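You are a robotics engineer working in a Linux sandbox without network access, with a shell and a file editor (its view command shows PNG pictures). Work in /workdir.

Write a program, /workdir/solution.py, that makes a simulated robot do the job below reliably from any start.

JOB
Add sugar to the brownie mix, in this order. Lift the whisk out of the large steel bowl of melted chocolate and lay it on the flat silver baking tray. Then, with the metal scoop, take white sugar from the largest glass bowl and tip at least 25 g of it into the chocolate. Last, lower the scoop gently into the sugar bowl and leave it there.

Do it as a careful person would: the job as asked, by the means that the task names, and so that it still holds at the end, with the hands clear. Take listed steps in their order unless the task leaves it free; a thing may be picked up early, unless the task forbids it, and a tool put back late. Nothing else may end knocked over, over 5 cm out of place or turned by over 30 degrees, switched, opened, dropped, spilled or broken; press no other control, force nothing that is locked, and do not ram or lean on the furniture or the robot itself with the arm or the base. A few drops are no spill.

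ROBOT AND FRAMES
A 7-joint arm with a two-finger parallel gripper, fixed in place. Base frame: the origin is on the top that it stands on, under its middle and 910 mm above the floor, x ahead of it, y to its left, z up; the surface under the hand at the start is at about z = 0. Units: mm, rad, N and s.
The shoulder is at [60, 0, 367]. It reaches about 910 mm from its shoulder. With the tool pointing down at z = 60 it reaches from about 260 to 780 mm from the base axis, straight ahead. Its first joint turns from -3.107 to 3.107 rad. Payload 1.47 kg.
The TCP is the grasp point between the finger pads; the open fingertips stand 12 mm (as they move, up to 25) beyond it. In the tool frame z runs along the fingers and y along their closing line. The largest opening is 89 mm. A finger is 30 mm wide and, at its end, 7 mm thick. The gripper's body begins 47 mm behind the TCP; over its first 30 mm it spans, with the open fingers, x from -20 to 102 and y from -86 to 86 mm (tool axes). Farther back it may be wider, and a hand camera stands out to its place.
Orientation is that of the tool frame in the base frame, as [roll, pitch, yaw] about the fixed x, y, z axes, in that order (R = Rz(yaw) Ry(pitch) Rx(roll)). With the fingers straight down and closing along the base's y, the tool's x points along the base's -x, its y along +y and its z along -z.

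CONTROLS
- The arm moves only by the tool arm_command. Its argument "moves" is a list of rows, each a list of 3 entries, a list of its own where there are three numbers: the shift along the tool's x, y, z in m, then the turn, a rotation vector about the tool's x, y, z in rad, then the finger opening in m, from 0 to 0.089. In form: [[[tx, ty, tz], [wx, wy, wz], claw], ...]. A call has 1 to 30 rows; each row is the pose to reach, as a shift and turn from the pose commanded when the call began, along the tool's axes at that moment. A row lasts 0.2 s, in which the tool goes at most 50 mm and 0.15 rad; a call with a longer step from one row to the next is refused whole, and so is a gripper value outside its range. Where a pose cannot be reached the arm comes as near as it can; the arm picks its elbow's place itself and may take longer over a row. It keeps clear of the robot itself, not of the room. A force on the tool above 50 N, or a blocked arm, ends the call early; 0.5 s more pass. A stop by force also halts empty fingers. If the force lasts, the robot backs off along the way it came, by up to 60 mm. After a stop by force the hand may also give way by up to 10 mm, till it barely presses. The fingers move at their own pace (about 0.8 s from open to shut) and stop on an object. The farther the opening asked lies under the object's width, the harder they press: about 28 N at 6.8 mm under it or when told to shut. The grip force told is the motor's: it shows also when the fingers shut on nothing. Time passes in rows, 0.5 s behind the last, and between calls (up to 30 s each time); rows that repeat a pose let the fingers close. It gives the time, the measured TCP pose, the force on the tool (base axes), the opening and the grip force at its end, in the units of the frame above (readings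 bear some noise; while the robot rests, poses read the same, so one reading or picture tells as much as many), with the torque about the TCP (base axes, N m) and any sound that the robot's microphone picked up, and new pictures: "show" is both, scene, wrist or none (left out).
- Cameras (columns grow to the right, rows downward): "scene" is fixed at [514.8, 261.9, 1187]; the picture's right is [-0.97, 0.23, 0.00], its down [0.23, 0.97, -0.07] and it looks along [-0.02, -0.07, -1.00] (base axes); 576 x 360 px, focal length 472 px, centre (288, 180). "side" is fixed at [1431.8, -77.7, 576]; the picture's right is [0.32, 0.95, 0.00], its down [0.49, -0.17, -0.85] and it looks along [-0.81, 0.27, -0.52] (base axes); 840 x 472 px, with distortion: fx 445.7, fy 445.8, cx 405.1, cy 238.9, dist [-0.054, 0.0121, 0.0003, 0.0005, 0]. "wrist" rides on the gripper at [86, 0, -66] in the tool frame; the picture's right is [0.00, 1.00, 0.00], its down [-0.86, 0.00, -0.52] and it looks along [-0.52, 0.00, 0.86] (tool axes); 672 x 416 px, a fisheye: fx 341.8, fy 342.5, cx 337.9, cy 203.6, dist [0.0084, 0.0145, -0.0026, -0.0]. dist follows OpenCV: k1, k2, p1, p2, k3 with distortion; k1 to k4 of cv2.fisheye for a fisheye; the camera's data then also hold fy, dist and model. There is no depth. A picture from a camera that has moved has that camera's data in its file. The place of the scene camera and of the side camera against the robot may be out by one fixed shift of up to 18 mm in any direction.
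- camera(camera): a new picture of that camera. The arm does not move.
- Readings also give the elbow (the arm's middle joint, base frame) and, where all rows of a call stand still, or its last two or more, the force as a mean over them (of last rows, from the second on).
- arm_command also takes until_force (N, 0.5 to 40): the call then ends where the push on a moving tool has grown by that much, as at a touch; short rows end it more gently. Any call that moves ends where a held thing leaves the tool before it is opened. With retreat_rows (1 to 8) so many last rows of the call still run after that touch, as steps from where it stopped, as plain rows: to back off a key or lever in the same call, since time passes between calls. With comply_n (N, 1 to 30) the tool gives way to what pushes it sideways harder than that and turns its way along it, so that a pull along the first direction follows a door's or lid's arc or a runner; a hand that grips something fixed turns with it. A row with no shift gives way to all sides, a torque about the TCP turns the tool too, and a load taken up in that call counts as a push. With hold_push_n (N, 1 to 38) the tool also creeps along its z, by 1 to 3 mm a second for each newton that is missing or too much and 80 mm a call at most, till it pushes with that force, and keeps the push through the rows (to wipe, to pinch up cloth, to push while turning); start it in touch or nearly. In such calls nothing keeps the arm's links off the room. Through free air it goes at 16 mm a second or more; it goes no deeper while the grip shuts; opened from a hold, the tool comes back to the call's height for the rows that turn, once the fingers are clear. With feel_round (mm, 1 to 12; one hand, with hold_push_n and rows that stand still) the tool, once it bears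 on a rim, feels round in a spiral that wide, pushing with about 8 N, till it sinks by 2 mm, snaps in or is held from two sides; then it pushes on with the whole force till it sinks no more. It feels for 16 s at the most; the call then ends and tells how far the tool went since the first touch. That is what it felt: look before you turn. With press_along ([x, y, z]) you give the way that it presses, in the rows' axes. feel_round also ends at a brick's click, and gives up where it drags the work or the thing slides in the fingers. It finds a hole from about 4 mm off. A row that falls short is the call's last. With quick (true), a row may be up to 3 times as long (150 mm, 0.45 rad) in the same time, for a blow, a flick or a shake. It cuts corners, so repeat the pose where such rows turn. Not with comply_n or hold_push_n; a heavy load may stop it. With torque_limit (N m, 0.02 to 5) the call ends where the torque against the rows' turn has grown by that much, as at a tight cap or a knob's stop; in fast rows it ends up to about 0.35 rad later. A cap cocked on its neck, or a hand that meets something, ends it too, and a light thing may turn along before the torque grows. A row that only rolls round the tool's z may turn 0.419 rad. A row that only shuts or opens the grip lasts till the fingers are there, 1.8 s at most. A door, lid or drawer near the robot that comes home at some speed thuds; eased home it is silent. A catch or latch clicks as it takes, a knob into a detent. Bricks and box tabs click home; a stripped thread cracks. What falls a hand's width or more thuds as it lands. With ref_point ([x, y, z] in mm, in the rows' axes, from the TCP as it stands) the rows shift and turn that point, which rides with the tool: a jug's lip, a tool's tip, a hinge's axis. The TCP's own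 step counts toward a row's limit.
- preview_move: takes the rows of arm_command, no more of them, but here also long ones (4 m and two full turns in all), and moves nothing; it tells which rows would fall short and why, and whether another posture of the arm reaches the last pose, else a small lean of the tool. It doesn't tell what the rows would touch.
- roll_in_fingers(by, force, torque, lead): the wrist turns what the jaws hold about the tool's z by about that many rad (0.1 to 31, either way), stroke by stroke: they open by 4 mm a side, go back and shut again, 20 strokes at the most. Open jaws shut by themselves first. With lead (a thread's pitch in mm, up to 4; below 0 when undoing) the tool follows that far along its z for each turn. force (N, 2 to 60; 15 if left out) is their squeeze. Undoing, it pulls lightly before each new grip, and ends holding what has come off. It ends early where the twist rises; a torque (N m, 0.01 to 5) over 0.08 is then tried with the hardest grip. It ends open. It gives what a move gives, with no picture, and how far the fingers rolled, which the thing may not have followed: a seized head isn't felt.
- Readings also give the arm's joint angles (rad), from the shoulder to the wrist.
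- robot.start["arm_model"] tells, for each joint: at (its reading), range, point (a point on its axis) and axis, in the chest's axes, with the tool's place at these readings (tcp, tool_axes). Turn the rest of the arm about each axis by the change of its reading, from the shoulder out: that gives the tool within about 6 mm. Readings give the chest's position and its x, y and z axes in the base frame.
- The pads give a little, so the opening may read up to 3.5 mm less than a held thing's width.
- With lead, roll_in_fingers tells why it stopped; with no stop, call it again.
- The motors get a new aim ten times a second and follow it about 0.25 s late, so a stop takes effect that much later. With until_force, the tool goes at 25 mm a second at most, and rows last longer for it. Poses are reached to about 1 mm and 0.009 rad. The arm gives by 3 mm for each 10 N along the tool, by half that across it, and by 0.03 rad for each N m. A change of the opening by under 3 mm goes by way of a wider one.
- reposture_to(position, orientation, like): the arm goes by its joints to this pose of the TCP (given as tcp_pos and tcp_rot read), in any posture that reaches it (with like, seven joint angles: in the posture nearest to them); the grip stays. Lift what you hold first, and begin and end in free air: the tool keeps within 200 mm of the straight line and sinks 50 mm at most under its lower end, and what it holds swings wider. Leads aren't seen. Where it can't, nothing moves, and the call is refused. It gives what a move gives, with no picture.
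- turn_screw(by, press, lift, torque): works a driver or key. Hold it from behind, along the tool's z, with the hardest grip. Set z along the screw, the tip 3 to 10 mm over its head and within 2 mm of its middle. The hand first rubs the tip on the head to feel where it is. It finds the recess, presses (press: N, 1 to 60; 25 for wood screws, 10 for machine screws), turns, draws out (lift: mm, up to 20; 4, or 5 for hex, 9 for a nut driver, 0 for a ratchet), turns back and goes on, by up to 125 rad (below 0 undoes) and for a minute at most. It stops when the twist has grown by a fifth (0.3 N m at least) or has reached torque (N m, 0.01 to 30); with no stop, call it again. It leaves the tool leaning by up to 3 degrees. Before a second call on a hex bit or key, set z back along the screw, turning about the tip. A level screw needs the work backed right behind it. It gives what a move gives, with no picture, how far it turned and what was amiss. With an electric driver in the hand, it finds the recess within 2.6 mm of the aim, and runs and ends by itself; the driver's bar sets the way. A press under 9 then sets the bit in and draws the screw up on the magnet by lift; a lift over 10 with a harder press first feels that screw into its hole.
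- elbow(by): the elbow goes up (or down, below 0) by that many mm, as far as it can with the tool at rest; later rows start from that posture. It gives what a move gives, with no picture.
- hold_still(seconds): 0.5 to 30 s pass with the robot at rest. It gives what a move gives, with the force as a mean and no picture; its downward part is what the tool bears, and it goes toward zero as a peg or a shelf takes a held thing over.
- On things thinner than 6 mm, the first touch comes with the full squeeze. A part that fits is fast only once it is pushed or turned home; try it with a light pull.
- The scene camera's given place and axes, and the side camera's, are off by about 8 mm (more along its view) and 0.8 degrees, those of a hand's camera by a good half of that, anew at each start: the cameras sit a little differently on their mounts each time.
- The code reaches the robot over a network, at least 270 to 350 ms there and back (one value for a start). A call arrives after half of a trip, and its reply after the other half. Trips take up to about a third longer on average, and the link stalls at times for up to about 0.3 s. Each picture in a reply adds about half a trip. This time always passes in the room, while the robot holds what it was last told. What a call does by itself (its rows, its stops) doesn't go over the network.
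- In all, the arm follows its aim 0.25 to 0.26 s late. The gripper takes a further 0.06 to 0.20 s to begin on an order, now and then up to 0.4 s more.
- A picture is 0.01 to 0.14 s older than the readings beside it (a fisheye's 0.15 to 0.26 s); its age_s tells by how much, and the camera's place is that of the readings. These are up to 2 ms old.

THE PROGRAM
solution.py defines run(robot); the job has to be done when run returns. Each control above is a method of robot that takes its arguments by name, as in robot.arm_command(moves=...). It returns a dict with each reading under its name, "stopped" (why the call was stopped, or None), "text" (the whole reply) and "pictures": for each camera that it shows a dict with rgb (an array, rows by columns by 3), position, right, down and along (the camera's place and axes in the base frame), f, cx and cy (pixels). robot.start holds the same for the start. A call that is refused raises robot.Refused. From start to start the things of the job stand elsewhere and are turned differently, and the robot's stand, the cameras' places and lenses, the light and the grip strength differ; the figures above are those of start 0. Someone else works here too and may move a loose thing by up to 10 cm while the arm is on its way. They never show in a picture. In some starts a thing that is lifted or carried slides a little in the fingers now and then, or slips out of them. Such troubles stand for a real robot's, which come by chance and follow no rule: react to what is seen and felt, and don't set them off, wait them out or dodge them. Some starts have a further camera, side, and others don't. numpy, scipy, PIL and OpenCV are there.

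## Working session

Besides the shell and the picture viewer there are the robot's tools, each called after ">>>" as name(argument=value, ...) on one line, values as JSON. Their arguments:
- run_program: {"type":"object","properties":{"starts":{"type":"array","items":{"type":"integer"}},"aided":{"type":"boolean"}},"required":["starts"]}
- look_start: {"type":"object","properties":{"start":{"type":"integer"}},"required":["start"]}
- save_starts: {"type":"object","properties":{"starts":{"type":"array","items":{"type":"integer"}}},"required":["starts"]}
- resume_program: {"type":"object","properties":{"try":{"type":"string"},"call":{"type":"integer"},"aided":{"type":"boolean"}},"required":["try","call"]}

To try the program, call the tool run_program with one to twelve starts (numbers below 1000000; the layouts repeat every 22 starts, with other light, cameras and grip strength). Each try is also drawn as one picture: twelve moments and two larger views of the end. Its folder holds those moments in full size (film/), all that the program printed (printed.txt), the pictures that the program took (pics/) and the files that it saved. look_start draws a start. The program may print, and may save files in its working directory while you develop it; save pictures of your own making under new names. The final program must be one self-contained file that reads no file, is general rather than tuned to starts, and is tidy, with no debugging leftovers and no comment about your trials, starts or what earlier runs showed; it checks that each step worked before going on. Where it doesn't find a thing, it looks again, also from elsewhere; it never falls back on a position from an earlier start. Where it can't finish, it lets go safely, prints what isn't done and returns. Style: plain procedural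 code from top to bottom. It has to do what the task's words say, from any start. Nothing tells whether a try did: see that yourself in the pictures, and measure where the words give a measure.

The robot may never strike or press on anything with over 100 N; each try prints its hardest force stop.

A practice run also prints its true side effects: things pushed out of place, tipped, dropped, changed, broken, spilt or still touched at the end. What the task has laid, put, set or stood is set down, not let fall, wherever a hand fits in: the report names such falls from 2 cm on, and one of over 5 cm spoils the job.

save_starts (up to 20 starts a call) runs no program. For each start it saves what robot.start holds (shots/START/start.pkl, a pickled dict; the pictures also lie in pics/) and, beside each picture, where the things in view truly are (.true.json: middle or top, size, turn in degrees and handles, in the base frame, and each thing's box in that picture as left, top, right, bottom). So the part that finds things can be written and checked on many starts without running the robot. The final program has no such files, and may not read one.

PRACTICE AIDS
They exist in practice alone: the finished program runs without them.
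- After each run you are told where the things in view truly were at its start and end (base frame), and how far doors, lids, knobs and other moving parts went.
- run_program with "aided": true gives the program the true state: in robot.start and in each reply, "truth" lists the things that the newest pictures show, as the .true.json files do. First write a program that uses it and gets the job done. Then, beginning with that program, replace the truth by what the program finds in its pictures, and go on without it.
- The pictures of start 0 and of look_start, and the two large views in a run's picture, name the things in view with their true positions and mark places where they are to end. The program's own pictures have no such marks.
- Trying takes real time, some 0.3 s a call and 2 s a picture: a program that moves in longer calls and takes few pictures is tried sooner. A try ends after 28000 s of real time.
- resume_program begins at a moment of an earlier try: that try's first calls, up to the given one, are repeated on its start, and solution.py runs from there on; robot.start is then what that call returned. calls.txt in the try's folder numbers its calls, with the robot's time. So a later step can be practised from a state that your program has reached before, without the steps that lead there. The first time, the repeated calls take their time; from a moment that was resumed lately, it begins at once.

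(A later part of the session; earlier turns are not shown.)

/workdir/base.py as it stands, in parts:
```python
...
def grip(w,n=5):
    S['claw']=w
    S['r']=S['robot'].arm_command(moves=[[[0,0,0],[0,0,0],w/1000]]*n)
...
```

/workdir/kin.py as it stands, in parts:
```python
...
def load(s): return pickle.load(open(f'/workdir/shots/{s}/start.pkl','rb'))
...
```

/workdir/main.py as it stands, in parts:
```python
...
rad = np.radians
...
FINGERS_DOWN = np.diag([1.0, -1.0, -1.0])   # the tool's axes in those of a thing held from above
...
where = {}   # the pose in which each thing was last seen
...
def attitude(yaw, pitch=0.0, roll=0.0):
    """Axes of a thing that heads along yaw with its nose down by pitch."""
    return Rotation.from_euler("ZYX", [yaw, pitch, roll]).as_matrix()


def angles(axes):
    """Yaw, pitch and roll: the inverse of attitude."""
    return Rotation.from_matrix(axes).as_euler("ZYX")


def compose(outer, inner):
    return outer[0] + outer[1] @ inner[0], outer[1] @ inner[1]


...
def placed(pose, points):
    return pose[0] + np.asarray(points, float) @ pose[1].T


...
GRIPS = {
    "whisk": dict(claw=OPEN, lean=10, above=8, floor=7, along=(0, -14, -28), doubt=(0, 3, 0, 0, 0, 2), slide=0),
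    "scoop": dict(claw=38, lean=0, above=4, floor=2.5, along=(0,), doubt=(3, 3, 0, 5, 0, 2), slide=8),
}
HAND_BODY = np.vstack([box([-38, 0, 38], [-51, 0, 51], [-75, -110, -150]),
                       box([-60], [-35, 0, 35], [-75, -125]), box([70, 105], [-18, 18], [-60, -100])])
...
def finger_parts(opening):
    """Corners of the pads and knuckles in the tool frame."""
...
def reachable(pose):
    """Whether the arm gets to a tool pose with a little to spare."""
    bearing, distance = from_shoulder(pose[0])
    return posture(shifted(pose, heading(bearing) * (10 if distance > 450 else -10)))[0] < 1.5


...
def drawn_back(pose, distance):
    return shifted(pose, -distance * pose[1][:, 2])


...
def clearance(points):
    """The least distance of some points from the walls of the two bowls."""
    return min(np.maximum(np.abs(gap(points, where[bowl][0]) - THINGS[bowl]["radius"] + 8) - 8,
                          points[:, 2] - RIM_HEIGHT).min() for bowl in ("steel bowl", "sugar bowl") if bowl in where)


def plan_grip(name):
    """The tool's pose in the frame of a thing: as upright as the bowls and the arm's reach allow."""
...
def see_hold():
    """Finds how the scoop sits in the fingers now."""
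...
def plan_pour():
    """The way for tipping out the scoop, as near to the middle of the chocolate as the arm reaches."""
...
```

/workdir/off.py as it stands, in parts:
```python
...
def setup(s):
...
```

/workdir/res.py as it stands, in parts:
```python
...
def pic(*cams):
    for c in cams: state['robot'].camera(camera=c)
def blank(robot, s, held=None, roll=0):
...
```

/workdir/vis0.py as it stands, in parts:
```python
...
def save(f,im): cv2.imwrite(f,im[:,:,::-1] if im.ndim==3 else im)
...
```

>>> run_program(starts=[0,1,2,3,4,5,6,7,8,9,10,11], aided=true)

```text
start 0: the program ran to its end; ended at 171 s after 82 calls; force stops 0; side effects: spilled 4 ml or g; scoop is still touched; something was spilt; picture: runs/047_start0/film.png
truly, at the start (base frame, mm): steel balloon whisk middle [733.0, 229.0, 90.0], turned 140.0 degrees; baking sheet top [886.0, -20.0, 4.0], turned 0.0 degrees; flour scoop middle [381.0, -51.0, 21.0], turned 174.0 degrees; large glass bowl of sugar middle [278.0, 157.0, 53.0], turned 95.0 degrees; large steel mixing bowl middle [682.0, 283.0, 53.0], turned 0.0 degrees; sugar bowl top [278.0, 157.0, 5.0], turned 95.0 degrees
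truly, at the end (base frame, mm): steel balloon whisk middle [889.0, -29.0, 28.0], turned 24.0 degrees; baking sheet top [886.0, -20.0, 4.0], turned 0.0 degrees; flour scoop middle [265.0, 180.0, 162.0], turned 126.0 degrees; large glass bowl of sugar middle [278.0, 157.0, 53.0], turned 95.0 degrees; large steel mixing bowl middle [682.0, 283.0, 53.0], turned 0.0 degrees; glass bowl of flour middle [216.0, 570.0, 43.0], turned 0.0 degrees; kitchen scale middle [-150.0, 230.0, 9.0], turned 0.0 degrees; small glass bowl of cocoa middle [411.0, 585.0, 28.0], turned 0.0 degrees
truly, parts that move: stand mixer beater turns from 0 (shut) to 180 (open) degrees: 0 at the start, 0 to 0 on the way, 0 at the end
VARIANT high slow tip [-12.  27. 140.] real 9 95 389 294 163 10 4 4 25 14

start 1: the program ran to its end; ended at 203 s after 100 calls; force stops 0; side effects: spilled 7 ml or g; scoop is still touched; something was spilt; picture: runs/047_start1/film.png
truly, at the start (base frame, mm): steel balloon whisk middle [650.0, 279.0, 90.0], turned 140.0 degrees; baking sheet top [804.0, 30.0, 4.0], turned 0.0 degrees; flour scoop middle [471.0, -27.0, 21.0], turned 37.0 degrees; large glass bowl of sugar middle [271.0, 246.0, 53.0], turned -89.0 degrees; large steel mixing bowl middle [599.0, 333.0, 53.0], turned 0.0 degrees; sugar bowl top [271.0, 246.0, 5.0], turned -89.0 degrees
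truly, at the end (base frame, mm): steel balloon whisk middle [815.0, 15.0, 28.0], turned 23.0 degrees; baking sheet top [804.0, 30.0, 4.0], turned 0.0 degrees; flour scoop middle [253.0, 263.0, 163.0], turned 139.0 degrees; large glass bowl of sugar middle [271.0, 246.0, 53.0], turned -89.0 degrees; large steel mixing bowl middle [599.0, 333.0, 53.0], turned 0.0 degrees; glass bowl of flour middle [134.0, 620.0, 43.0], turned 0.0 degrees; top left bench unit drawer middle [35.0, 117.0, -131.0], slid to 0.0 (shut 0.0, open 475.0); small glass bowl of cocoa middle [329.0, 635.0, 28.0], turned 0.0 degrees; kitchen scale middle [-150.0, 280.0, 9.0], turned 0.0 degrees; mixer bowl middle [-102.0, 535.0, 116.0], turned 0.0 degrees; stand mixer beater middle [-120.0, 535.0, 131.0], turned to 0.0 degrees (shut 0.0, open 180.0)
truly, parts that move: right bench cupboard door turns from 0 (shut) to 108 (open) degrees: 0 at the start, 0 to 0 on the way, 0 at the end; stand mixer beater turns from 0 (shut) to 180 (open) degrees: 0 at the start, 0 to 0 on the way, 0 at the end; top left bench unit drawer slides from 0 (shut) to 475 (open) mm: 0 at the start, 0 to 0 on the way, 0 at the end; stand mixer head turns from 0 (shut) to 50 (open) degrees: -0 at the start, -0 to -0 on the way, -0 at the end
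Trouble: the scoop is no longer where it was
VARIANT low slow sweep tip [-31.  51.  75.] real 8 61 85 256 308 65 4 4 4 142 8

start 2: the program ran to its end; ended at 169 s after 78 calls; force stops 0; side effects: scoop is still touched; picture: runs/047_start2/film.png
truly, at the start (base frame, mm): steel balloon whisk middle [643.0, 279.0, 90.0], turned 140.0 degrees; baking sheet top [797.0, 30.0, 4.0], turned 0.0 degrees; flour scoop middle [432.0, -20.0, 21.0], turned 5.0 degrees; large glass bowl of sugar middle [297.0, 230.0, 53.0], turned 0.0 degrees; large steel mixing bowl middle [592.0, 333.0, 53.0], turned 0.0 degrees; sugar bowl top [297.0, 230.0, 5.0], turned 0.0 degrees
truly, at the end (base frame, mm): steel balloon whisk middle [794.0, 32.0, 29.0], turned 26.0 degrees; baking sheet top [797.0, 30.0, 4.0], turned 0.0 degrees; flour scoop middle [283.0, 254.0, 165.0], turned 134.0 degrees; large glass bowl of sugar middle [297.0, 230.0, 53.0], turned 0.0 degrees; large steel mixing bowl middle [592.0, 333.0, 53.0], turned 0.0 degrees; glass bowl of flour middle [127.0, 620.0, 43.0], turned 0.0 degrees; small glass bowl of cocoa middle [322.0, 635.0, 28.0], turned 0.0 degrees; top left bench unit drawer middle [35.0, 117.0, -131.0], slid to 0.0 (shut 0.0, open 475.0); kitchen scale middle [-150.0, 280.0, 9.0], turned 0.0 degrees
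truly, parts that move: left bench cupboard door turns from 0 (shut) to 108 (open) degrees: 0 at the start, 0 to 0 on the way, 0 at the end; top left bench unit drawer slides from 0 (shut) to 475 (open) mm: 0 at the start, 0 to 0 on the way, 0 at the end
VARIANT low fast tip [-16.  25.  75.] real 8 186 119 3 4 4 268 9

start 3: the program crashed; ended at 136 s after 75 calls; force stops 0; side effects: sugar bowl is still touched; picture: runs/047_start3/film.png
truly, at the start (base frame, mm): steel balloon whisk middle [702.0, 279.0, 90.0], turned 140.0 degrees; baking sheet top [855.0, 30.0, 4.0], turned 0.0 degrees; flour scoop middle [396.0, 7.0, 21.0], turned 159.0 degrees; large glass bowl of sugar middle [355.0, 230.0, 53.0], turned 0.0 degrees; large steel mixing bowl middle [651.0, 333.0, 53.0], turned 0.0 degrees; sugar bowl top [355.0, 230.0, 5.0], turned 0.0 degrees
truly, at the end (base frame, mm): steel balloon whisk middle [852.0, 28.0, 29.0], turned 26.0 degrees; baking sheet top [855.0, 30.0, 4.0], turned 0.0 degrees; flour scoop middle [343.0, 68.0, 21.0], turned 153.0 degrees; large glass bowl of sugar middle [347.0, 218.0, 63.0], turned 2.0 degrees; large steel mixing bowl middle [651.0, 333.0, 53.0], turned 0.0 degrees; sugar bowl top [351.0, 227.0, 16.0], turned 2.0 degrees; top left bench unit drawer middle [85.0, 117.0, -131.0], slid to 0.0 (shut 0.0, open 475.0); kitchen scale tare button middle [-45.0, 194.0, 19.0], slid to -0.0 (shut 0.0, open 2.0); second left bench unit drawer middle [85.0, 117.0, -275.0], slid to 0.0 (shut 0.0, open 475.0); kitchen scale middle [-100.0, 280.0, 9.0], turned 0.0 degrees
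truly, parts that move: right bench cupboard door turns from 0 (shut) to 108 (open) degrees: 0 at the start, 0 to 0 on the way, 0 at the end; top left bench unit drawer slides from 0 (shut) to 475 (open) mm: 0 at the start, 0 to 0 on the way, 0 at the end; second left bench unit drawer slides from 0 (shut) to 475 (open) mm: 0 at the start, 0 to 0 on the way, 0 at the end; kitchen scale tare button slides from 0 (shut) to 2 (open) mm: -0 at the start, -0 to -0 on the way, -0 at the end
Trouble: the scoop is no longer where it was
Trouble: the hand met something on its way to the scoop
Trouble: the hand met something on its way to the scoop
Traceback (most recent call last):
  File "solution.py", line 1017, in run
    assert succeeds(fill, 3)
           ~~~~~~~~^^^^^^^^^
AssertionError

start 4: the program ran to its end; ended at 165 s after 82 calls; force stops 0; side effects: scoop is still touched; something was spilt; picture: runs/047_start4/film.png
truly, at the start (base frame, mm): steel balloon whisk middle [696.0, 251.0, 90.0], turned 140.0 degrees; baking sheet top [850.0, 2.0, 4.0], turned 0.0 degrees; flour scoop middle [428.0, -21.0, 21.0], turned 0.0 degrees; large glass bowl of sugar middle [288.0, 235.0, 53.0], turned 84.0 degrees; large steel mixing bowl middle [645.0, 305.0, 53.0], turned 0.0 degrees; sugar bowl top [288.0, 235.0, 5.0], turned 84.0 degrees
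truly, at the end (base frame, mm): steel balloon whisk middle [864.0, -22.0, 29.0], turned 21.0 degrees; baking sheet top [850.0, 2.0, 4.0], turned 0.0 degrees; flour scoop middle [272.0, 252.0, 160.0], turned 136.0 degrees; large glass bowl of sugar middle [288.0, 235.0, 53.0], turned 84.0 degrees; large steel mixing bowl middle [645.0, 305.0, 53.0], turned 0.0 degrees; sugar bowl top [288.0, 235.0, 5.0], turned 84.0 degrees; glass bowl of flour middle [180.0, 592.0, 43.0], turned 0.0 degrees; small glass bowl of cocoa middle [375.0, 607.0, 28.0], turned 0.0 degrees; kitchen scale middle [-150.0, 280.0, 9.0], turned 0.0 degrees; mixer bowl middle [-102.0, 535.0, 116.0], turned 0.0 degrees; stand mixer beater middle [-120.0, 535.0, 131.0], turned to 0.0 degrees (shut 0.0, open 180.0)
truly, parts that move: stand mixer beater turns from 0 (shut) to 180 (open) degrees: 0 at the start, 0 to 0 on the way, 0 at the end
VARIANT high slow tip [-14.  27. 140.] real 9 115 323 400 104 9 4 4 8 10

start 5: the program ran to its end; ended at 218 s after 107 calls; force stops 0; side effects: scoop is still touched; picture: runs/047_start5/film.png
truly, at the start (base frame, mm): steel balloon whisk middle [696.0, 230.0, 90.0], turned 140.0 degrees; baking sheet top [850.0, -19.0, 4.0], turned 0.0 degrees; flour scoop middle [400.0, -2.0, 21.0], turned -1.0 degrees; large glass bowl of sugar middle [284.0, 262.0, 53.0], turned 65.0 degrees; large steel mixing bowl middle [645.0, 284.0, 53.0], turned 0.0 degrees; sugar bowl top [284.0, 262.0, 5.0], turned 65.0 degrees
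truly, at the end (base frame, mm): steel balloon whisk middle [849.0, -21.0, 29.0], turned 26.0 degrees; baking sheet top [850.0, -19.0, 4.0], turned 0.0 degrees; flour scoop middle [262.0, 281.0, 162.0], turned 140.0 degrees; large glass bowl of sugar middle [284.0, 262.0, 53.0], turned 65.0 degrees; large steel mixing bowl middle [645.0, 284.0, 53.0], turned 0.0 degrees; sugar bowl top [284.0, 262.0, 5.0], turned 65.0 degrees; glass bowl of flour middle [180.0, 571.0, 43.0], turned 0.0 degrees; small glass bowl of cocoa middle [375.0, 586.0, 28.0], turned 0.0 degrees; top left bench unit drawer middle [35.0, 117.0, -131.0], slid to 0.0 (shut 0.0, open 475.0); kitchen scale middle [-150.0, 280.0, 9.0], turned 0.0 degrees; mixer bowl middle [-102.0, 535.0, 116.0], turned 0.0 degrees; stand mixer beater middle [-120.0, 535.0, 131.0], turned to 0.0 degrees (shut 0.0, open 180.0)
truly, parts that move: right bench cupboard door turns from 0 (shut) to 108 (open) degrees: 0 at the start, 0 to 0 on the way, 0 at the end; left bench cupboard door turns from 0 (shut) to 108 (open) degrees: 0 at the start, 0 to 0 on the way, 0 at the end; top left bench unit drawer slides from 0 (shut) to 475 (open) mm: 0 at the start, 0 to 0 on the way, 0 at the end; stand mixer beater turns from 0 (shut) to 180 (open) degrees: 0 at the start, 0 to 0 on the way, 0 at the end; stand mixer head turns from 0 (shut) to 50 (open) degrees: -0 at the start, -0 to -0 on the way, -0 at the end
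Trouble: the scoop is not in the fingers
Trouble: the arm fell short (stopped in row 1: the held thing left the tool; the commanded pose is now the measured one)
VARIANT low slow sweep tip [-26.  54.  75.] real 10 5 202 191 324 142 4 9 4 65 6

start 6: the program ran to its end; ended at 171 s after 83 calls; force stops 0; side effects: scoop is still touched; picture: runs/047_start6/film.png
truly, at the start (base frame, mm): steel balloon whisk middle [696.0, 302.0, 90.0], turned 140.0 degrees; baking sheet top [850.0, 53.0, 4.0], turned 0.0 degrees; flour scoop middle [449.0, 62.0, 21.0], turned 27.0 degrees; large glass bowl of sugar middle [292.0, 325.0, 53.0], turned 8.0 degrees; large steel mixing bowl middle [645.0, 356.0, 53.0], turned 0.0 degrees; sugar bowl top [292.0, 325.0, 5.0], turned 8.0 degrees
truly, at the end (base frame, mm): steel balloon whisk middle [856.0, 43.0, 28.0], turned 23.0 degrees; baking sheet top [850.0, 53.0, 4.0], turned 0.0 degrees; flour scoop middle [274.0, 340.0, 157.0], turned 145.0 degrees; large glass bowl of sugar middle [292.0, 325.0, 53.0], turned 8.0 degrees; large steel mixing bowl middle [645.0, 356.0, 53.0], turned 0.0 degrees; glass bowl of flour middle [180.0, 643.0, 43.0], turned 0.0 degrees; small glass bowl of cocoa middle [375.0, 658.0, 28.0], turned 0.0 degrees; mixer bowl middle [-102.0, 535.0, 116.0], turned 0.0 degrees; stand mixer beater middle [-120.0, 535.0, 131.0], turned to 0.0 degrees (shut 0.0, open 180.0); kitchen scale tare button middle [-95.0, 194.0, 19.0], slid to -0.0 (shut 0.0, open 2.0); kitchen scale middle [-150.0, 280.0, 9.0], turned 0.0 degrees; top left bench unit drawer middle [35.0, 117.0, -131.0], slid to 0.0 (shut 0.0, open 475.0); egg middle [560.0, 631.0, 39.0], turned -1.0 degrees
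truly, parts that move: right bench cupboard door turns from 0 (shut) to 108 (open) degrees: 0 at the start, 0 to 0 on the way, 0 at the end; stand mixer beater turns from 0 (shut) to 180 (open) degrees: 0 at the start, 0 to 0 on the way, 0 at the end; stand mixer head turns from 0 (shut) to 50 (open) degrees: -0 at the start, -0 to -0 on the way, -0 at the end; top left bench unit drawer slides from 0 (shut) to 475 (open) mm: 0 at the start, 0 to 0 on the way, 0 at the end; kitchen scale tare button slides from 0 (shut) to 2 (open) mm: -0 at the start, -0 to -0 on the way, -0 at the end
VARIANT low fast tip [-16.  26.  75.] real 9 227 71 4 4 4 8 9

start 7: the program ran to its end; ended at 172 s after 82 calls; force stops 0; side effects: spilled 7 ml or g; scoop is still touched; something was spilt; picture: runs/047_start7/film.png
truly, at the start (base frame, mm): steel balloon whisk middle [721.0, 279.0, 90.0], turned 140.0 degrees; baking sheet top [874.0, 30.0, 4.0], turned 0.0 degrees; flour scoop middle [500.0, -50.0, 21.0], turned 179.0 degrees; large glass bowl of sugar middle [353.0, 220.0, 53.0], turned 176.0 degrees; large steel mixing bowl middle [670.0, 333.0, 53.0], turned 0.0 degrees; sugar bowl top [353.0, 220.0, 5.0], turned 176.0 degrees
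truly, at the end (base frame, mm): steel balloon whisk middle [876.0, 19.0, 28.0], turned 23.0 degrees; baking sheet top [874.0, 30.0, 4.0], turned 0.0 degrees; flour scoop middle [341.0, 244.0, 159.0], turned 127.0 degrees; large glass bowl of sugar middle [353.0, 220.0, 53.0], turned 176.0 degrees; large steel mixing bowl middle [670.0, 333.0, 53.0], turned 0.0 degrees; sugar bowl top [353.0, 220.0, 5.0], turned 176.0 degrees; glass bowl of flour middle [204.0, 620.0, 43.0], turned 0.0 degrees; small glass bowl of cocoa middle [399.0, 635.0, 28.0], turned 0.0 degrees; top left bench unit drawer middle [85.0, 117.0, -131.0], slid to 0.0 (shut 0.0, open 475.0); kitchen scale middle [-100.0, 280.0, 9.0], turned 0.0 degrees
truly, parts that move: right bench cupboard door turns from 0 (shut) to 108 (open) degrees: 0 at the start, 0 to 0 on the way, 0 at the end; top left bench unit drawer slides from 0 (shut) to 475 (open) mm: 0 at the start, 0 to 0 on the way, 0 at the end; left bench cupboard door turns from 0 (shut) to 108 (open) degrees: 0 at the start, 0 to 0 on the way, 0 at the end; stand mixer beater turns from 0 (shut) to 180 (open) degrees: 0 at the start, 0 to 0 on the way, 0 at the end
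VARIANT low slow side tip [-58.   3.  75.] real 77 10 83 304 300 10 5 5 178 14

start 8: the program ran to its end; ended at 170 s after 82 calls; force stops 0; side effects: scoop is still touched; picture: runs/047_start8/film.png
truly, at the start (base frame, mm): steel balloon whisk middle [734.0, 229.0, 90.0], turned 140.0 degrees; baking sheet top [888.0, -20.0, 4.0], turned 0.0 degrees; flour scoop middle [435.0, -99.0, 21.0], turned -158.0 degrees; large glass bowl of sugar middle [320.0, 206.0, 53.0], turned 21.0 degrees; large steel mixing bowl middle [683.0, 283.0, 53.0], turned 0.0 degrees; sugar bowl top [320.0, 206.0, 5.0], turned 21.0 degrees
truly, at the end (base frame, mm): steel balloon whisk middle [883.0, -24.0, 29.0], turned 25.0 degrees; baking sheet top [888.0, -20.0, 4.0], turned 0.0 degrees; flour scoop middle [303.0, 227.0, 161.0], turned 128.0 degrees; large glass bowl of sugar middle [320.0, 206.0, 53.0], turned 21.0 degrees; large steel mixing bowl middle [683.0, 283.0, 53.0], turned 0.0 degrees; sugar bowl top [320.0, 206.0, 5.0], turned 21.0 degrees; glass bowl of flour middle [218.0, 570.0, 43.0], turned 0.0 degrees; small glass bowl of cocoa middle [413.0, 585.0, 28.0], turned 0.0 degrees; top left bench unit drawer middle [35.0, 67.0, -131.0], slid to 0.0 (shut 0.0, open 475.0); egg middle [560.0, 581.0, 39.0], turned -1.0 degrees
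truly, parts that move: right bench cupboard door turns from 0 (shut) to 108 (open) degrees: 0 at the start, 0 to 0 on the way, 0 at the end; top left bench unit drawer slides from 0 (shut) to 475 (open) mm: 0 at the start, 0 to 0 on the way, 0 at the end; left bench cupboard door turns from 0 (shut) to 108 (open) degrees: 0 at the start, 0 to 0 on the way, 0 at the end
VARIANT high slow tip [-12.  27. 140.] real 8 68 347 345 98 11 5 5 35 15

start 9: the program ran to its end; ended at 209 s after 100 calls; force stops 0; side effects: scoop is still touched; picture: runs/047_start9/film.png
truly, at the start (base frame, mm): steel balloon whisk middle [718.0, 229.0, 90.0], turned 140.0 degrees; baking sheet top [871.0, -20.0, 4.0], turned 0.0 degrees; flour scoop middle [415.0, -20.0, 21.0], turned -11.0 degrees; large glass bowl of sugar middle [301.0, 244.0, 53.0], turned 66.0 degrees; large steel mixing bowl middle [667.0, 283.0, 53.0], turned 0.0 degrees; sugar bowl top [301.0, 244.0, 5.0], turned 66.0 degrees; small glass bowl of cocoa middle [396.0, 585.0, 28.0], turned 0.0 degrees; egg middle [610.0, 581.0, 39.0], turned -1.0 degrees
truly, at the end (base frame, mm): steel balloon whisk middle [862.0, -20.0, 29.0], turned 26.0 degrees; baking sheet top [871.0, -20.0, 4.0], turned 0.0 degrees; flour scoop middle [282.0, 265.0, 162.0], turned 136.0 degrees; large glass bowl of sugar middle [301.0, 244.0, 53.0], turned 66.0 degrees; large steel mixing bowl middle [667.0, 283.0, 53.0], turned 0.0 degrees; sugar bowl top [301.0, 244.0, 5.0], turned 66.0 degrees; glass bowl of flour middle [201.0, 570.0, 43.0], turned 0.0 degrees; small glass bowl of cocoa middle [396.0, 585.0, 28.0], turned 0.0 degrees; mixer bowl middle [-52.0, 485.0, 116.0], turned 0.0 degrees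; stand mixer beater middle [-70.0, 485.0, 131.0], turned to 0.0 degrees (shut 0.0, open 180.0); kitchen scale middle [-100.0, 230.0, 9.0], turned 0.0 degrees; top left bench unit drawer middle [85.0, 67.0, -131.0], slid to 0.0 (shut 0.0, open 475.0); stand mixer head middle [-70.0, 566.0, 286.0], turned to -0.0 degrees (shut 0.0, open 50.0)
truly, parts that move: right bench cupboard door turns from 0 (shut) to 108 (open) degrees: 0 at the start, 0 to 0 on the way, 0 at the end; top left bench unit drawer slides from 0 (shut) to 475 (open) mm: 0 at the start, 0 to 0 on the way, 0 at the end; stand mixer beater turns from 0 (shut) to 180 (open) degrees: 0 at the start, 0 to 0 on the way, 0 at the end; stand mixer head turns from 0 (shut) to 50 (open) degrees: -0 at the start, -0 to -0 on the way, -0 at the end; stand mixer speed dial turns from 0 (shut) to 120 (open) degrees: 0 at the start, 0 to 0 on the way, 0 at the end
Trouble: the scoop is no longer where it was
VARIANT low slow sweep tip [-25.  55.  75.] real 79 9 109 278 259 29 4 4 4 59 9

start 10: the program ran to its end; ended at 160 s after 78 calls; force stops 0; side effects: scoop is still touched; picture: runs/047_start10/film.png
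truly, at the start (base frame, mm): steel balloon whisk middle [696.0, 248.0, 90.0], turned 140.0 degrees; baking sheet top [850.0, -1.0, 4.0], turned 0.0 degrees; flour scoop middle [403.0, 70.0, 21.0], turned -177.0 degrees; large glass bowl of sugar middle [288.0, 269.0, 53.0], turned 90.0 degrees; large steel mixing bowl middle [645.0, 302.0, 53.0], turned 0.0 degrees; sugar bowl top [288.0, 269.0, 5.0], turned 90.0 degrees; glass bowl of flour middle [180.0, 589.0, 43.0], turned 0.0 degrees; stand mixer speed dial middle [-47.0, 690.0, 288.0], turned to 0.0 degrees (shut 0.0, open 120.0); stand mixer head middle [-120.0, 616.0, 286.0], turned to -0.0 degrees (shut 0.0, open 50.0); small glass bowl of cocoa middle [375.0, 604.0, 28.0], turned 0.0 degrees; stand mixer beater middle [-120.0, 535.0, 131.0], turned to 0.0 degrees (shut 0.0, open 180.0); mixer bowl middle [-102.0, 535.0, 116.0], turned 0.0 degrees; stand mixer plug middle [65.0, 788.0, 180.0], turned 0.0 degrees
truly, at the end (base frame, mm): steel balloon whisk middle [847.0, -1.0, 29.0], turned 26.0 degrees; baking sheet top [850.0, -1.0, 4.0], turned 0.0 degrees; flour scoop middle [266.0, 290.0, 162.0], turned 140.0 degrees; large glass bowl of sugar middle [288.0, 269.0, 53.0], turned 90.0 degrees; large steel mixing bowl middle [645.0, 302.0, 53.0], turned 0.0 degrees; glass bowl of flour middle [180.0, 589.0, 43.0], turned 0.0 degrees; small glass bowl of cocoa middle [375.0, 604.0, 28.0], turned 0.0 degrees; top left bench unit drawer middle [35.0, 117.0, -131.0], slid to 0.0 (shut 0.0, open 475.0); kitchen scale middle [-150.0, 280.0, 9.0], turned 0.0 degrees; mixer bowl middle [-102.0, 535.0, 116.0], turned 0.0 degrees; stand mixer beater middle [-120.0, 535.0, 131.0], turned to 0.0 degrees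 (shut 0.0, open 180.0)
truly, parts that move: stand mixer speed dial turns from 0 (shut) to 120 (open) degrees: 0 at the start, 0 to 0 on the way, 0 at the end; stand mixer head turns from 0 (shut) to 50 (open) degrees: -0 at the start, -0 to -0 on the way, -0 at the end; stand mixer beater turns from 0 (shut) to 180 (open) degrees: 0 at the start, 0 to 0 on the way, 0 at the end; right bench cupboard door turns from 0 (shut) to 108 (open) degrees: 0 at the start, 0 to 0 on the way, 0 at the end; top left bench unit drawer slides from 0 (shut) to 475 (open) mm: 0 at the start, 0 to 0 on the way, 0 at the end
VARIANT low fast tip [-1. 30. 75.] real 9 154 93 5 5 5 323 13

start 11: the program ran to its end; ended at 172 s after 82 calls; force stops 0; side effects: spilled 16 ml or g; scoop is still touched; something was spilt; picture: runs/047_start11/film.png
truly, at the start (base frame, mm): steel balloon whisk middle [746.0, 200.0, 90.0], turned 140.0 degrees; baking sheet top [900.0, -49.0, 4.0], turned 0.0 degrees; flour scoop middle [520.0, -92.0, 21.0], turned 8.0 degrees; large glass bowl of sugar middle [310.0, 184.0, 53.0], turned -55.0 degrees; large steel mixing bowl middle [695.0, 254.0, 53.0], turned 0.0 degrees; sugar bowl top [310.0, 184.0, 5.0], turned -55.0 degrees; small glass bowl of cocoa middle [425.0, 556.0, 28.0], turned 0.0 degrees; glass bowl of flour middle [230.0, 541.0, 43.0], turned 0.0 degrees
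truly, at the end (base frame, mm): steel balloon whisk middle [893.0, -52.0, 29.0], turned 25.0 degrees; baking sheet top [900.0, -49.0, 4.0], turned 0.0 degrees; flour scoop middle [294.0, 206.0, 161.0], turned 127.0 degrees; large glass bowl of sugar middle [310.0, 184.0, 53.0], turned -55.0 degrees; large steel mixing bowl middle [695.0, 254.0, 53.0], turned 0.0 degrees; sugar bowl top [310.0, 184.0, 5.0], turned -55.0 degrees; glass bowl of flour middle [230.0, 541.0, 43.0], turned 0.0 degrees; small glass bowl of cocoa middle [425.0, 556.0, 28.0], turned 0.0 degrees; top left bench unit drawer middle [85.0, 67.0, -131.0], slid to 0.0 (shut 0.0, open 475.0); kitchen scale middle [-100.0, 230.0, 9.0], turned 0.0 degrees; mixer bowl middle [-52.0, 485.0, 116.0], turned 0.0 degrees; stand mixer beater middle [-70.0, 485.0, 131.0], turned to 0.0 degrees (shut 0.0, open 180.0)
truly, parts that move: right bench cupboard door turns from 0 (shut) to 108 (open) degrees: 0 at the start, 0 to 0 on the way, 0 at the end; left bench cupboard door turns from 0 (shut) to 108 (open) degrees: 0 at the start, 0 to 0 on the way, 0 at the end; stand mixer beater turns from 0 (shut) to 180 (open) degrees: 0 at the start, 0 to 0 on the way, 0 at the end; top left bench unit drawer slides from 0 (shut) to 475 (open) mm: 0 at the start, 0 to 0 on the way, 0 at the end; stand mixer head turns from 0 (shut) to 50 (open) degrees: -0 at the start, -0 to -0 on the way, -0 at the end; second left bench unit drawer slides from 0 (shut) to 475 (open) mm: 0 at the start, 0 to 0 on the way, 0 at the end
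VARIANT low slow side tip [-58.  10.  75.] real 8 81 257 354 120 11 4 4 51 12
```

View /workdir/runs/047_start3/film.png

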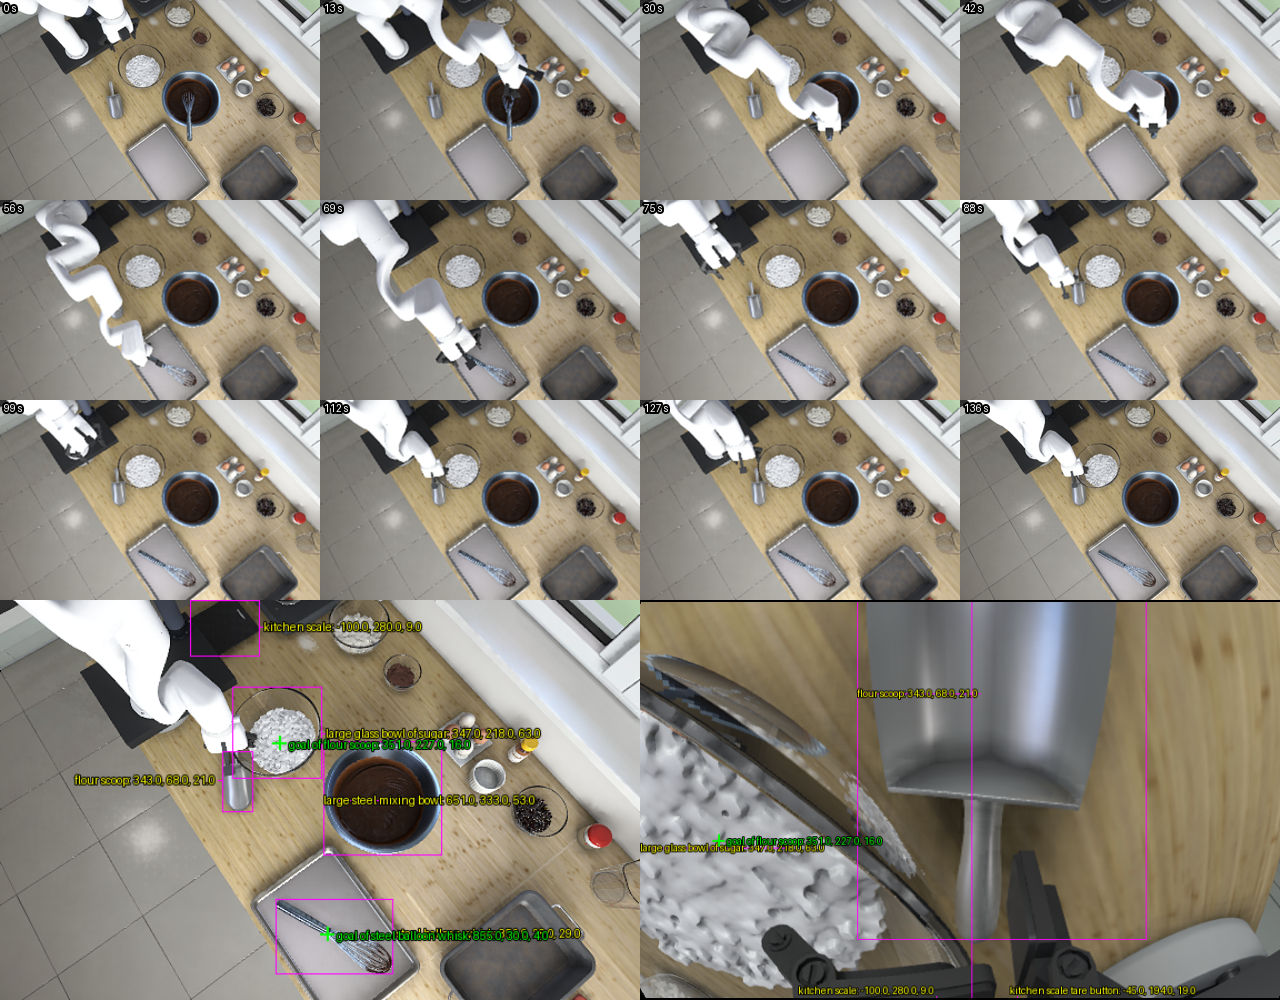

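```bash
cd /workdir; tail -45 runs/047_start3/calls.txt; ls runs/047_start3/pics | tail -24; cat off.py
```

```text
31 68.7 s reposture_to
32 69.0 s camera
33 72.8 s reposture_to
34 73.1 s camera
35 75.4 s reposture_to
36 75.7 s camera
37 78.7 s reposture_to
38 80.3 s arm_command
39 82.1 s arm_command
40 82.5 s camera
41 84.5 s arm_command
42 84.8 s camera
43 86.5 s hold_still
44 88.0 s arm_command
45 89.5 s arm_command
46 91.3 s arm_command
47 93.0 s reposture_to
48 93.4 s camera
49 95.7 s reposture_to
50 96.1 s camera
51 98.7 s reposture_to
52 99.0 s camera
53 102.3 s reposture_to
54 104.0 s arm_command
55 105.9 s arm_command
56 106.2 s camera
57 108.6 s arm_command
58 109.0 s camera
59 111.7 s arm_command
60 113.0 s hold_still
61 114.7 s arm_command
62 116.2 s arm_command
63 118.0 s arm_command
64 119.1 s arm_command
65 121.1 s reposture_to
66 121.4 s camera
67 123.5 s reposture_to
68 123.9 s camera
69 127.2 s reposture_to
70 128.8 s arm_command
71 130.7 s arm_command
72 131.2 s camera
73 133.5 s arm_command
74 133.8 s camera
75 136.3 s arm_command
047_wrist.json
047_wrist.png
052_wrist.json
052_wrist.png
054_wrist.json
054_wrist.png
061_wrist.json
061_wrist.png
064_wrist.json
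064_wrist.png
067_wrist.json
067_wrist.png
072_wrist.json
072_wrist.png
074_wrist.json
074_wrist.png
084_wrist.json
084_wrist.png
086_wrist.json
086_wrist.png
091_wrist.json
091_wrist.png
093_wrist.json
093_wrist.png
import json,glob,pickle,numpy as np
import main as M
from main import *
np.set_printoptions(precision=2,suppress=True,linewidth=170)
def setup(s):
    start=pickle.load(open(f'shots/{s}/start.pkl','rb'))
    arm = {key: np.array(start["arm_model"][key], float) for key in ("at", "range", "point", "axis", "tcp", "tool_axes")}
    arm["axis"] /= np.linalg.norm(arm["axis"], axis=1, keepdims=True)
    arm["chest"] = np.array(start["chest position"], float)
    state.update(reading=start, arm=arm, claw=OPEN, held=None, grams=0.0, random=np.random.default_rng(0))
    fs=glob.glob(f'shots/{s}/pics/*scene*.true.json') or glob.glob(f'shots/{s}/*scene*.true.json')
    d={x['name']:x for x in json.load(open(fs[0]))['things']}
    where.clear()
    for n,k in (('large glass bowl of sugar','sugar bowl'),('large steel mixing bowl','steel bowl')):
        where[k]=(np.r_[d[n]['centre'][:2],0.],np.eye(3))
    sc=d['flour scoop']; R=attitude(rad(sc['yaw']))
    where['scoop']=(np.array(sc['centre'])-R@[37,1.5,-2.5],R)
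    return d
```

```bash
cd /workdir; cat > t15.py <<'E'
from off import *
import json
setup(3)
R=attitude(rad(-27)); where['scoop']=(np.array([343,68,21.])-R@[37,1.5,-2.5],R)
name='scoop'
grip, (place, axes) = GRIPS[name], where[name]
hand = np.vstack(finger_parts(grip["claw"]) + finger_parts(20) + [HAND_BODY])
level = attitude(*angles(axes)[:2])
for roll in (0,-10,10,-20,20,-30,30,-40,40):
  for lean in (0,12,-12):
    turned = level @ attitude(0, 0, rad(roll)) @ attitude(0, -rad(grip["lean"] + lean)) @ FINGERS_DOWN
    pose = drawn_back((place, turned), grip["above"])
    low=max(0, grip["floor"] - placed(pose, hand)[:, 2].min()) / -turned[2, 2]
    pose = drawn_back(pose, low)
    print(roll,lean,'room %.0f'%clearance(placed(pose,hand)),'path %.0f'%min(clearance(placed(drawn_back(pose,d),hand)) for d in range(0,111,5)),'lifted %.1f'%low,reachable(pose),reachable(drawn_back(pose,110)))
p=compose(where[name],plan_grip(name)); print(p[0],np.degrees(angles(p[1]@FINGERS_DOWN)))
for f in ('072','074','091','093'):
    j=json.load(open(f'runs/047_start3/pics/{f}_wrist.json')); print(j['position'],j['right'],j['along'])
E
python3 t15.py; grep -n "rel=\|def finger_parts" -A8 main.py | head -20
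```

```text
0 0 room -7 path -7 lifted 0.0 True True
0 12 room -7 path -7 lifted 2.9 True False
0 -12 room -6 path -6 lifted 2.9 True True
-10 0 room -7 path -8 lifted 3.7 True True
-10 12 room -7 path -8 lifted 6.8 True True
-10 -12 room -8 path -8 lifted 6.8 True True
10 0 room -6 path -8 lifted 3.7 True False
10 12 room -5 path -8 lifted 6.8 True False
10 -12 room -7 path -8 lifted 6.8 True True
-20 0 room -7 path -8 lifted 7.8 True True
-20 12 room -8 path -8 lifted 10.9 True True
-20 -12 room -8 path -8 lifted 10.9 True True
20 0 room -6 path -6 lifted 7.8 True False
20 12 room -6 path -6 lifted 10.9 True False
20 -12 room -4 path -4 lifted 10.9 True True
-30 0 room -8 path -8 lifted 11.6 True True
-30 12 room -8 path -8 lifted 14.9 True True
-30 -12 room -7 path -8 lifted 14.9 True True
30 0 room -4 path -4 lifted 11.6 True False
30 12 room -4 path -4 lifted 14.9 True False
30 -12 room -1 path -1 lifted 14.9 True True
-40 0 room -8 path -8 lifted 15.5 True True
-40 12 room -8 path -8 lifted 18.8 True True
-40 -12 room -8 path -8 lifted 18.8 True True
40 0 room -0 path -0 lifted 15.5 True True
40 12 room -0 path -0 lifted 18.8 True False
40 -12 room 4 path 4 lifted 18.8 True True
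[309.35  83.46  27.5 ] [-27.   0.   0.]
[375.7, 51.9, 204.5] [-0.4496, -0.8932, -0.0008] [-0.4655, 0.2351, -0.8533]
[379.8, 52.4, 156.6] [-0.4531, -0.8915, -0.0044] [-0.4531, 0.2345, -0.86]
[375.9, 51.4, 203.5] [-0.4524, -0.8918, -0.0005] [-0.4634, 0.2356, -0.8543]
[379.1, 53.4, 157.9] [-0.4521, -0.8919, -0.011] [-0.453, 0.2402, -0.8586]
167:def finger_parts(opening):
168-    """Corners of the pads and knuckles in the tool frame."""
169-    tip = np.interp(opening, [30, 45, 60, OPEN], [25, 23.7, 21, 12.3])
170-    inner = opening / 2
171-    pad = box([-16, 16], [inner, inner + 8], [tip, tip - 40])
172-    knuckle = np.vstack([box([-20, 20], [inner, inner + 20], [tip - 40]),
173-                         box([-20, 20], [inner, 52 + 0.43 * opening], [tip - 76])])
174-    return mirrored(pad, knuckle)
175-
```

```bash
cd /workdir; for s in 11 7 1 0; do echo $s $(ls runs/047_start$s/pics | grep png | tail -9); done; python3 -c "
from PIL import Image
import glob,json,numpy as np
rows=[]
B={11:(695,254),7:(670,333),1:(599,333),0:(682,283)}
for s in B:
    fs=[f for f in sorted(glob.glob(f'runs/047_start{s}/pics/*.png')) if 'wrist' not in f][-7:]
    row=[]
    for f in fs[1:5]+fs[-1:]:
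        j=json.load(open(f[:-3]+'json')); p=np.array([*B[s],110.])-j['position']
        x,y,z=(p@np.array(j[k]) for k in ('right','down','along'))
        fx=j.get('f',j.get('fx')); u,v=j['cx']+fx*x/z,j['cy']+fx*y/z; r=190*fx/z
        row.append(Image.open(f).convert('RGB').crop((u-r,v-r,u+r,v+r)).resize((330,330),Image.LANCZOS))
    rows.append(row)
W=Image.new('RGB',(330*5,330*4))
for i,r in enumerate(rows):
    for j,m in enumerate(r): W.paste(m,(330*j,330*i))
W.save('/tmp/cmp.png')
"
```

```text
11 082_wrist.png 085_wrist.png 086_wrist.png 090_side.png 092_side.png 094_side.png 100_side.png 104_scene.png 105_side.png
7 082_wrist.png 085_wrist.png 086_wrist.png 090_side.png 092_side.png 094_side.png 100_side.png 104_scene.png 105_side.png
1 104_wrist.png 105_wrist.png 109_side.png 111_side.png 113_side.png 115_side.png 121_side.png 125_scene.png 126_side.png
0 082_wrist.png 085_wrist.png 086_wrist.png 090_side.png 092_side.png 094_side.png 100_side.png 104_scene.png 105_side.png
```

View /tmp/cmp.png

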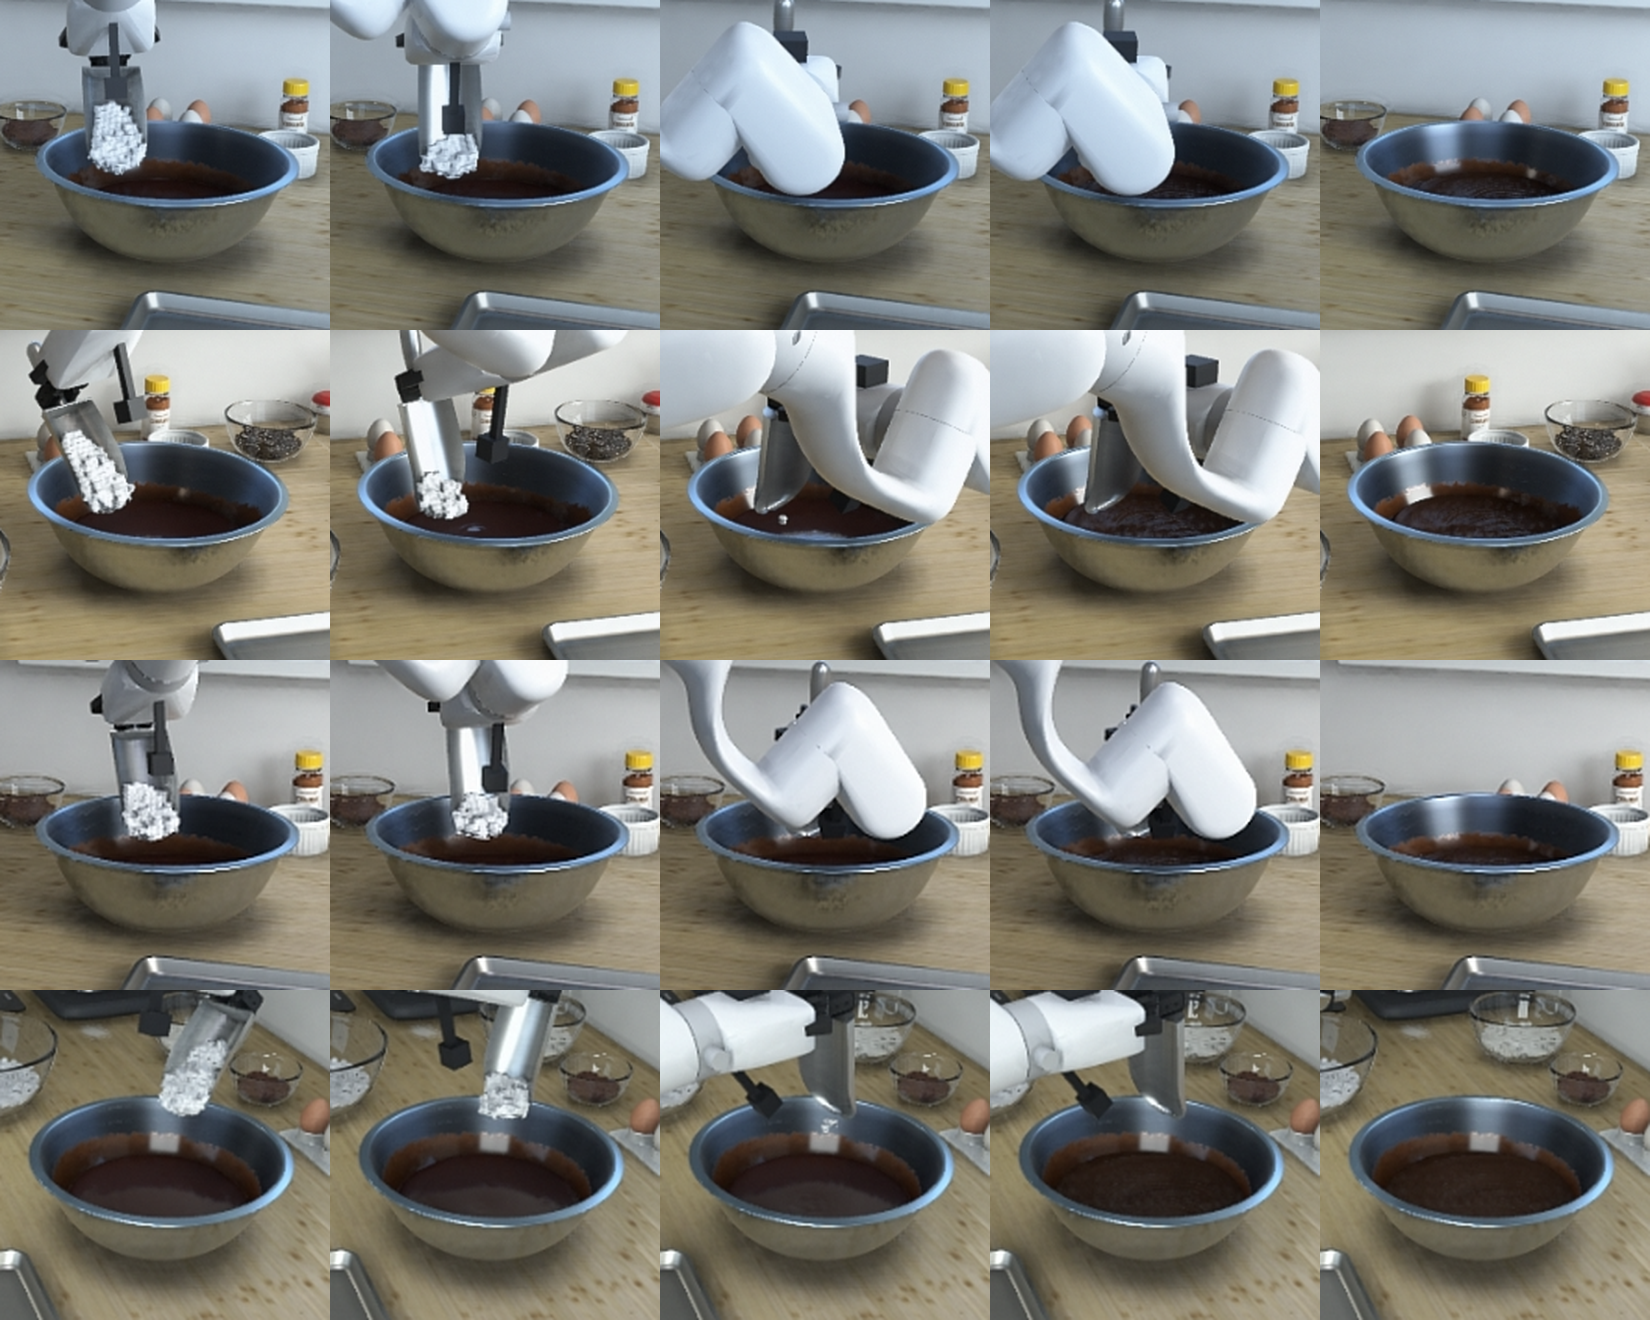

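```bash
cd /workdir; cat > x12.py <<'E'
VERBOSE = False
_flush = lambda tag: None
def run(robot):
    global POUR
    blank(robot, 108, 'scoop'); see_hold(); see_hold()
    T = []
    def timed(f, *a, **k):
        t = time.time(); f(*a, **k); T.append('%.0f' % (time.time() - t))
    POUR = [(40, 150, 0), (0, 140, 20), (-30, 140, 45), (-30, 140, 68), (-30, 140, 105)]
    way = plan_pour()
    timed(move, way[:1], step=12, turn=0.06)
    timed(move, way[1:4], step=25, turn=.14)
    for k in range(4):
        pic('wrist')
        try: pic('side')
        except Exception: pass
        timed(rest, 1.5)
    timed(move, way[4:], step=25, turn=.14)
    for k in range(3): timed(rest, 1.5)
    print('real', *T)
E
cat main.py dbg.py res.py x12.py > solution.py
```

```text
(no output)
```

>>> resume_program(try="028_start108", call=73)

```text
start 108: the program ran to its end; ended at 224 s after 21 calls; force stops 0; side effects: scoop is still touched; picture: runs/048_start108/film.png
truly, at the start (base frame, mm): steel balloon whisk middle [696.0, 241.0, 90.0], turned 140.0 degrees; baking sheet top [850.0, -8.0, 4.0], turned 0.0 degrees; flour scoop middle [436.0, -16.0, 21.0], turned -6.0 degrees; large glass bowl of sugar middle [350.0, 192.0, 53.0], turned 0.0 degrees; large steel mixing bowl middle [645.0, 295.0, 53.0], turned 0.0 degrees; sugar bowl top [350.0, 192.0, 5.0], turned 0.0 degrees
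truly, at the end (base frame, mm): steel balloon whisk middle [847.0, -9.0, 29.0], turned 26.0 degrees; baking sheet top [850.0, -8.0, 4.0], turned 0.0 degrees; flour scoop middle [662.0, 281.0, 251.0], turned -61.0 degrees; large glass bowl of sugar middle [350.0, 192.0, 53.0], turned 0.0 degrees; large steel mixing bowl middle [645.0, 295.0, 53.0], turned 0.0 degrees; sugar bowl top [350.0, 192.0, 5.0], turned 0.0 degrees; ramekin middle [765.0, 587.0, 23.0], turned 0.0 degrees; baking tray middle [850.0, -8.0, 9.0], turned 0.0 degrees; egg middle [620.0, 631.0, 39.0], turned 1.0 degrees
real 3 125 142 4 5 5 199 134 3 3
```

```bash
cd /workdir; ls runs/048_start108/pics | grep png; python3 -c "
from PIL import Image
import glob,json,numpy as np
fs=sorted(glob.glob('runs/048_start108/pics/*.png'))[2:]
W=Image.new('RGB',(420*4,260*2))
for kind,row in (('wrist',0),('side',1)):
  for j,f in enumerate([f for f in fs if kind in f][:4]):
    im=Image.open(f).convert('RGB')
    if kind=='side':
        d=json.load(open(f[:-3]+'json')); p=np.array([645,295,140.])-d['position']
        x,y,z=(p@np.array(d[k]) for k in ('right','down','along'))
        fx=d.get('f',d.get('fx')); u,v=d['cx']+fx*x/z,d['cy']+fx*y/z; r=140*fx/z
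        im=im.crop((u-1.6*r,v-r,u+1.6*r,v+r))
    W.paste(im.resize((420,260),Image.LANCZOS),(420*j,260*row))
W.save('/tmp/cmp.png')
"
```

```text
098_wrist.png
099_wrist.png
102_wrist.png
104_side.png
106_wrist.png
107_side.png
109_wrist.png
110_side.png
112_wrist.png
114_side.png
```

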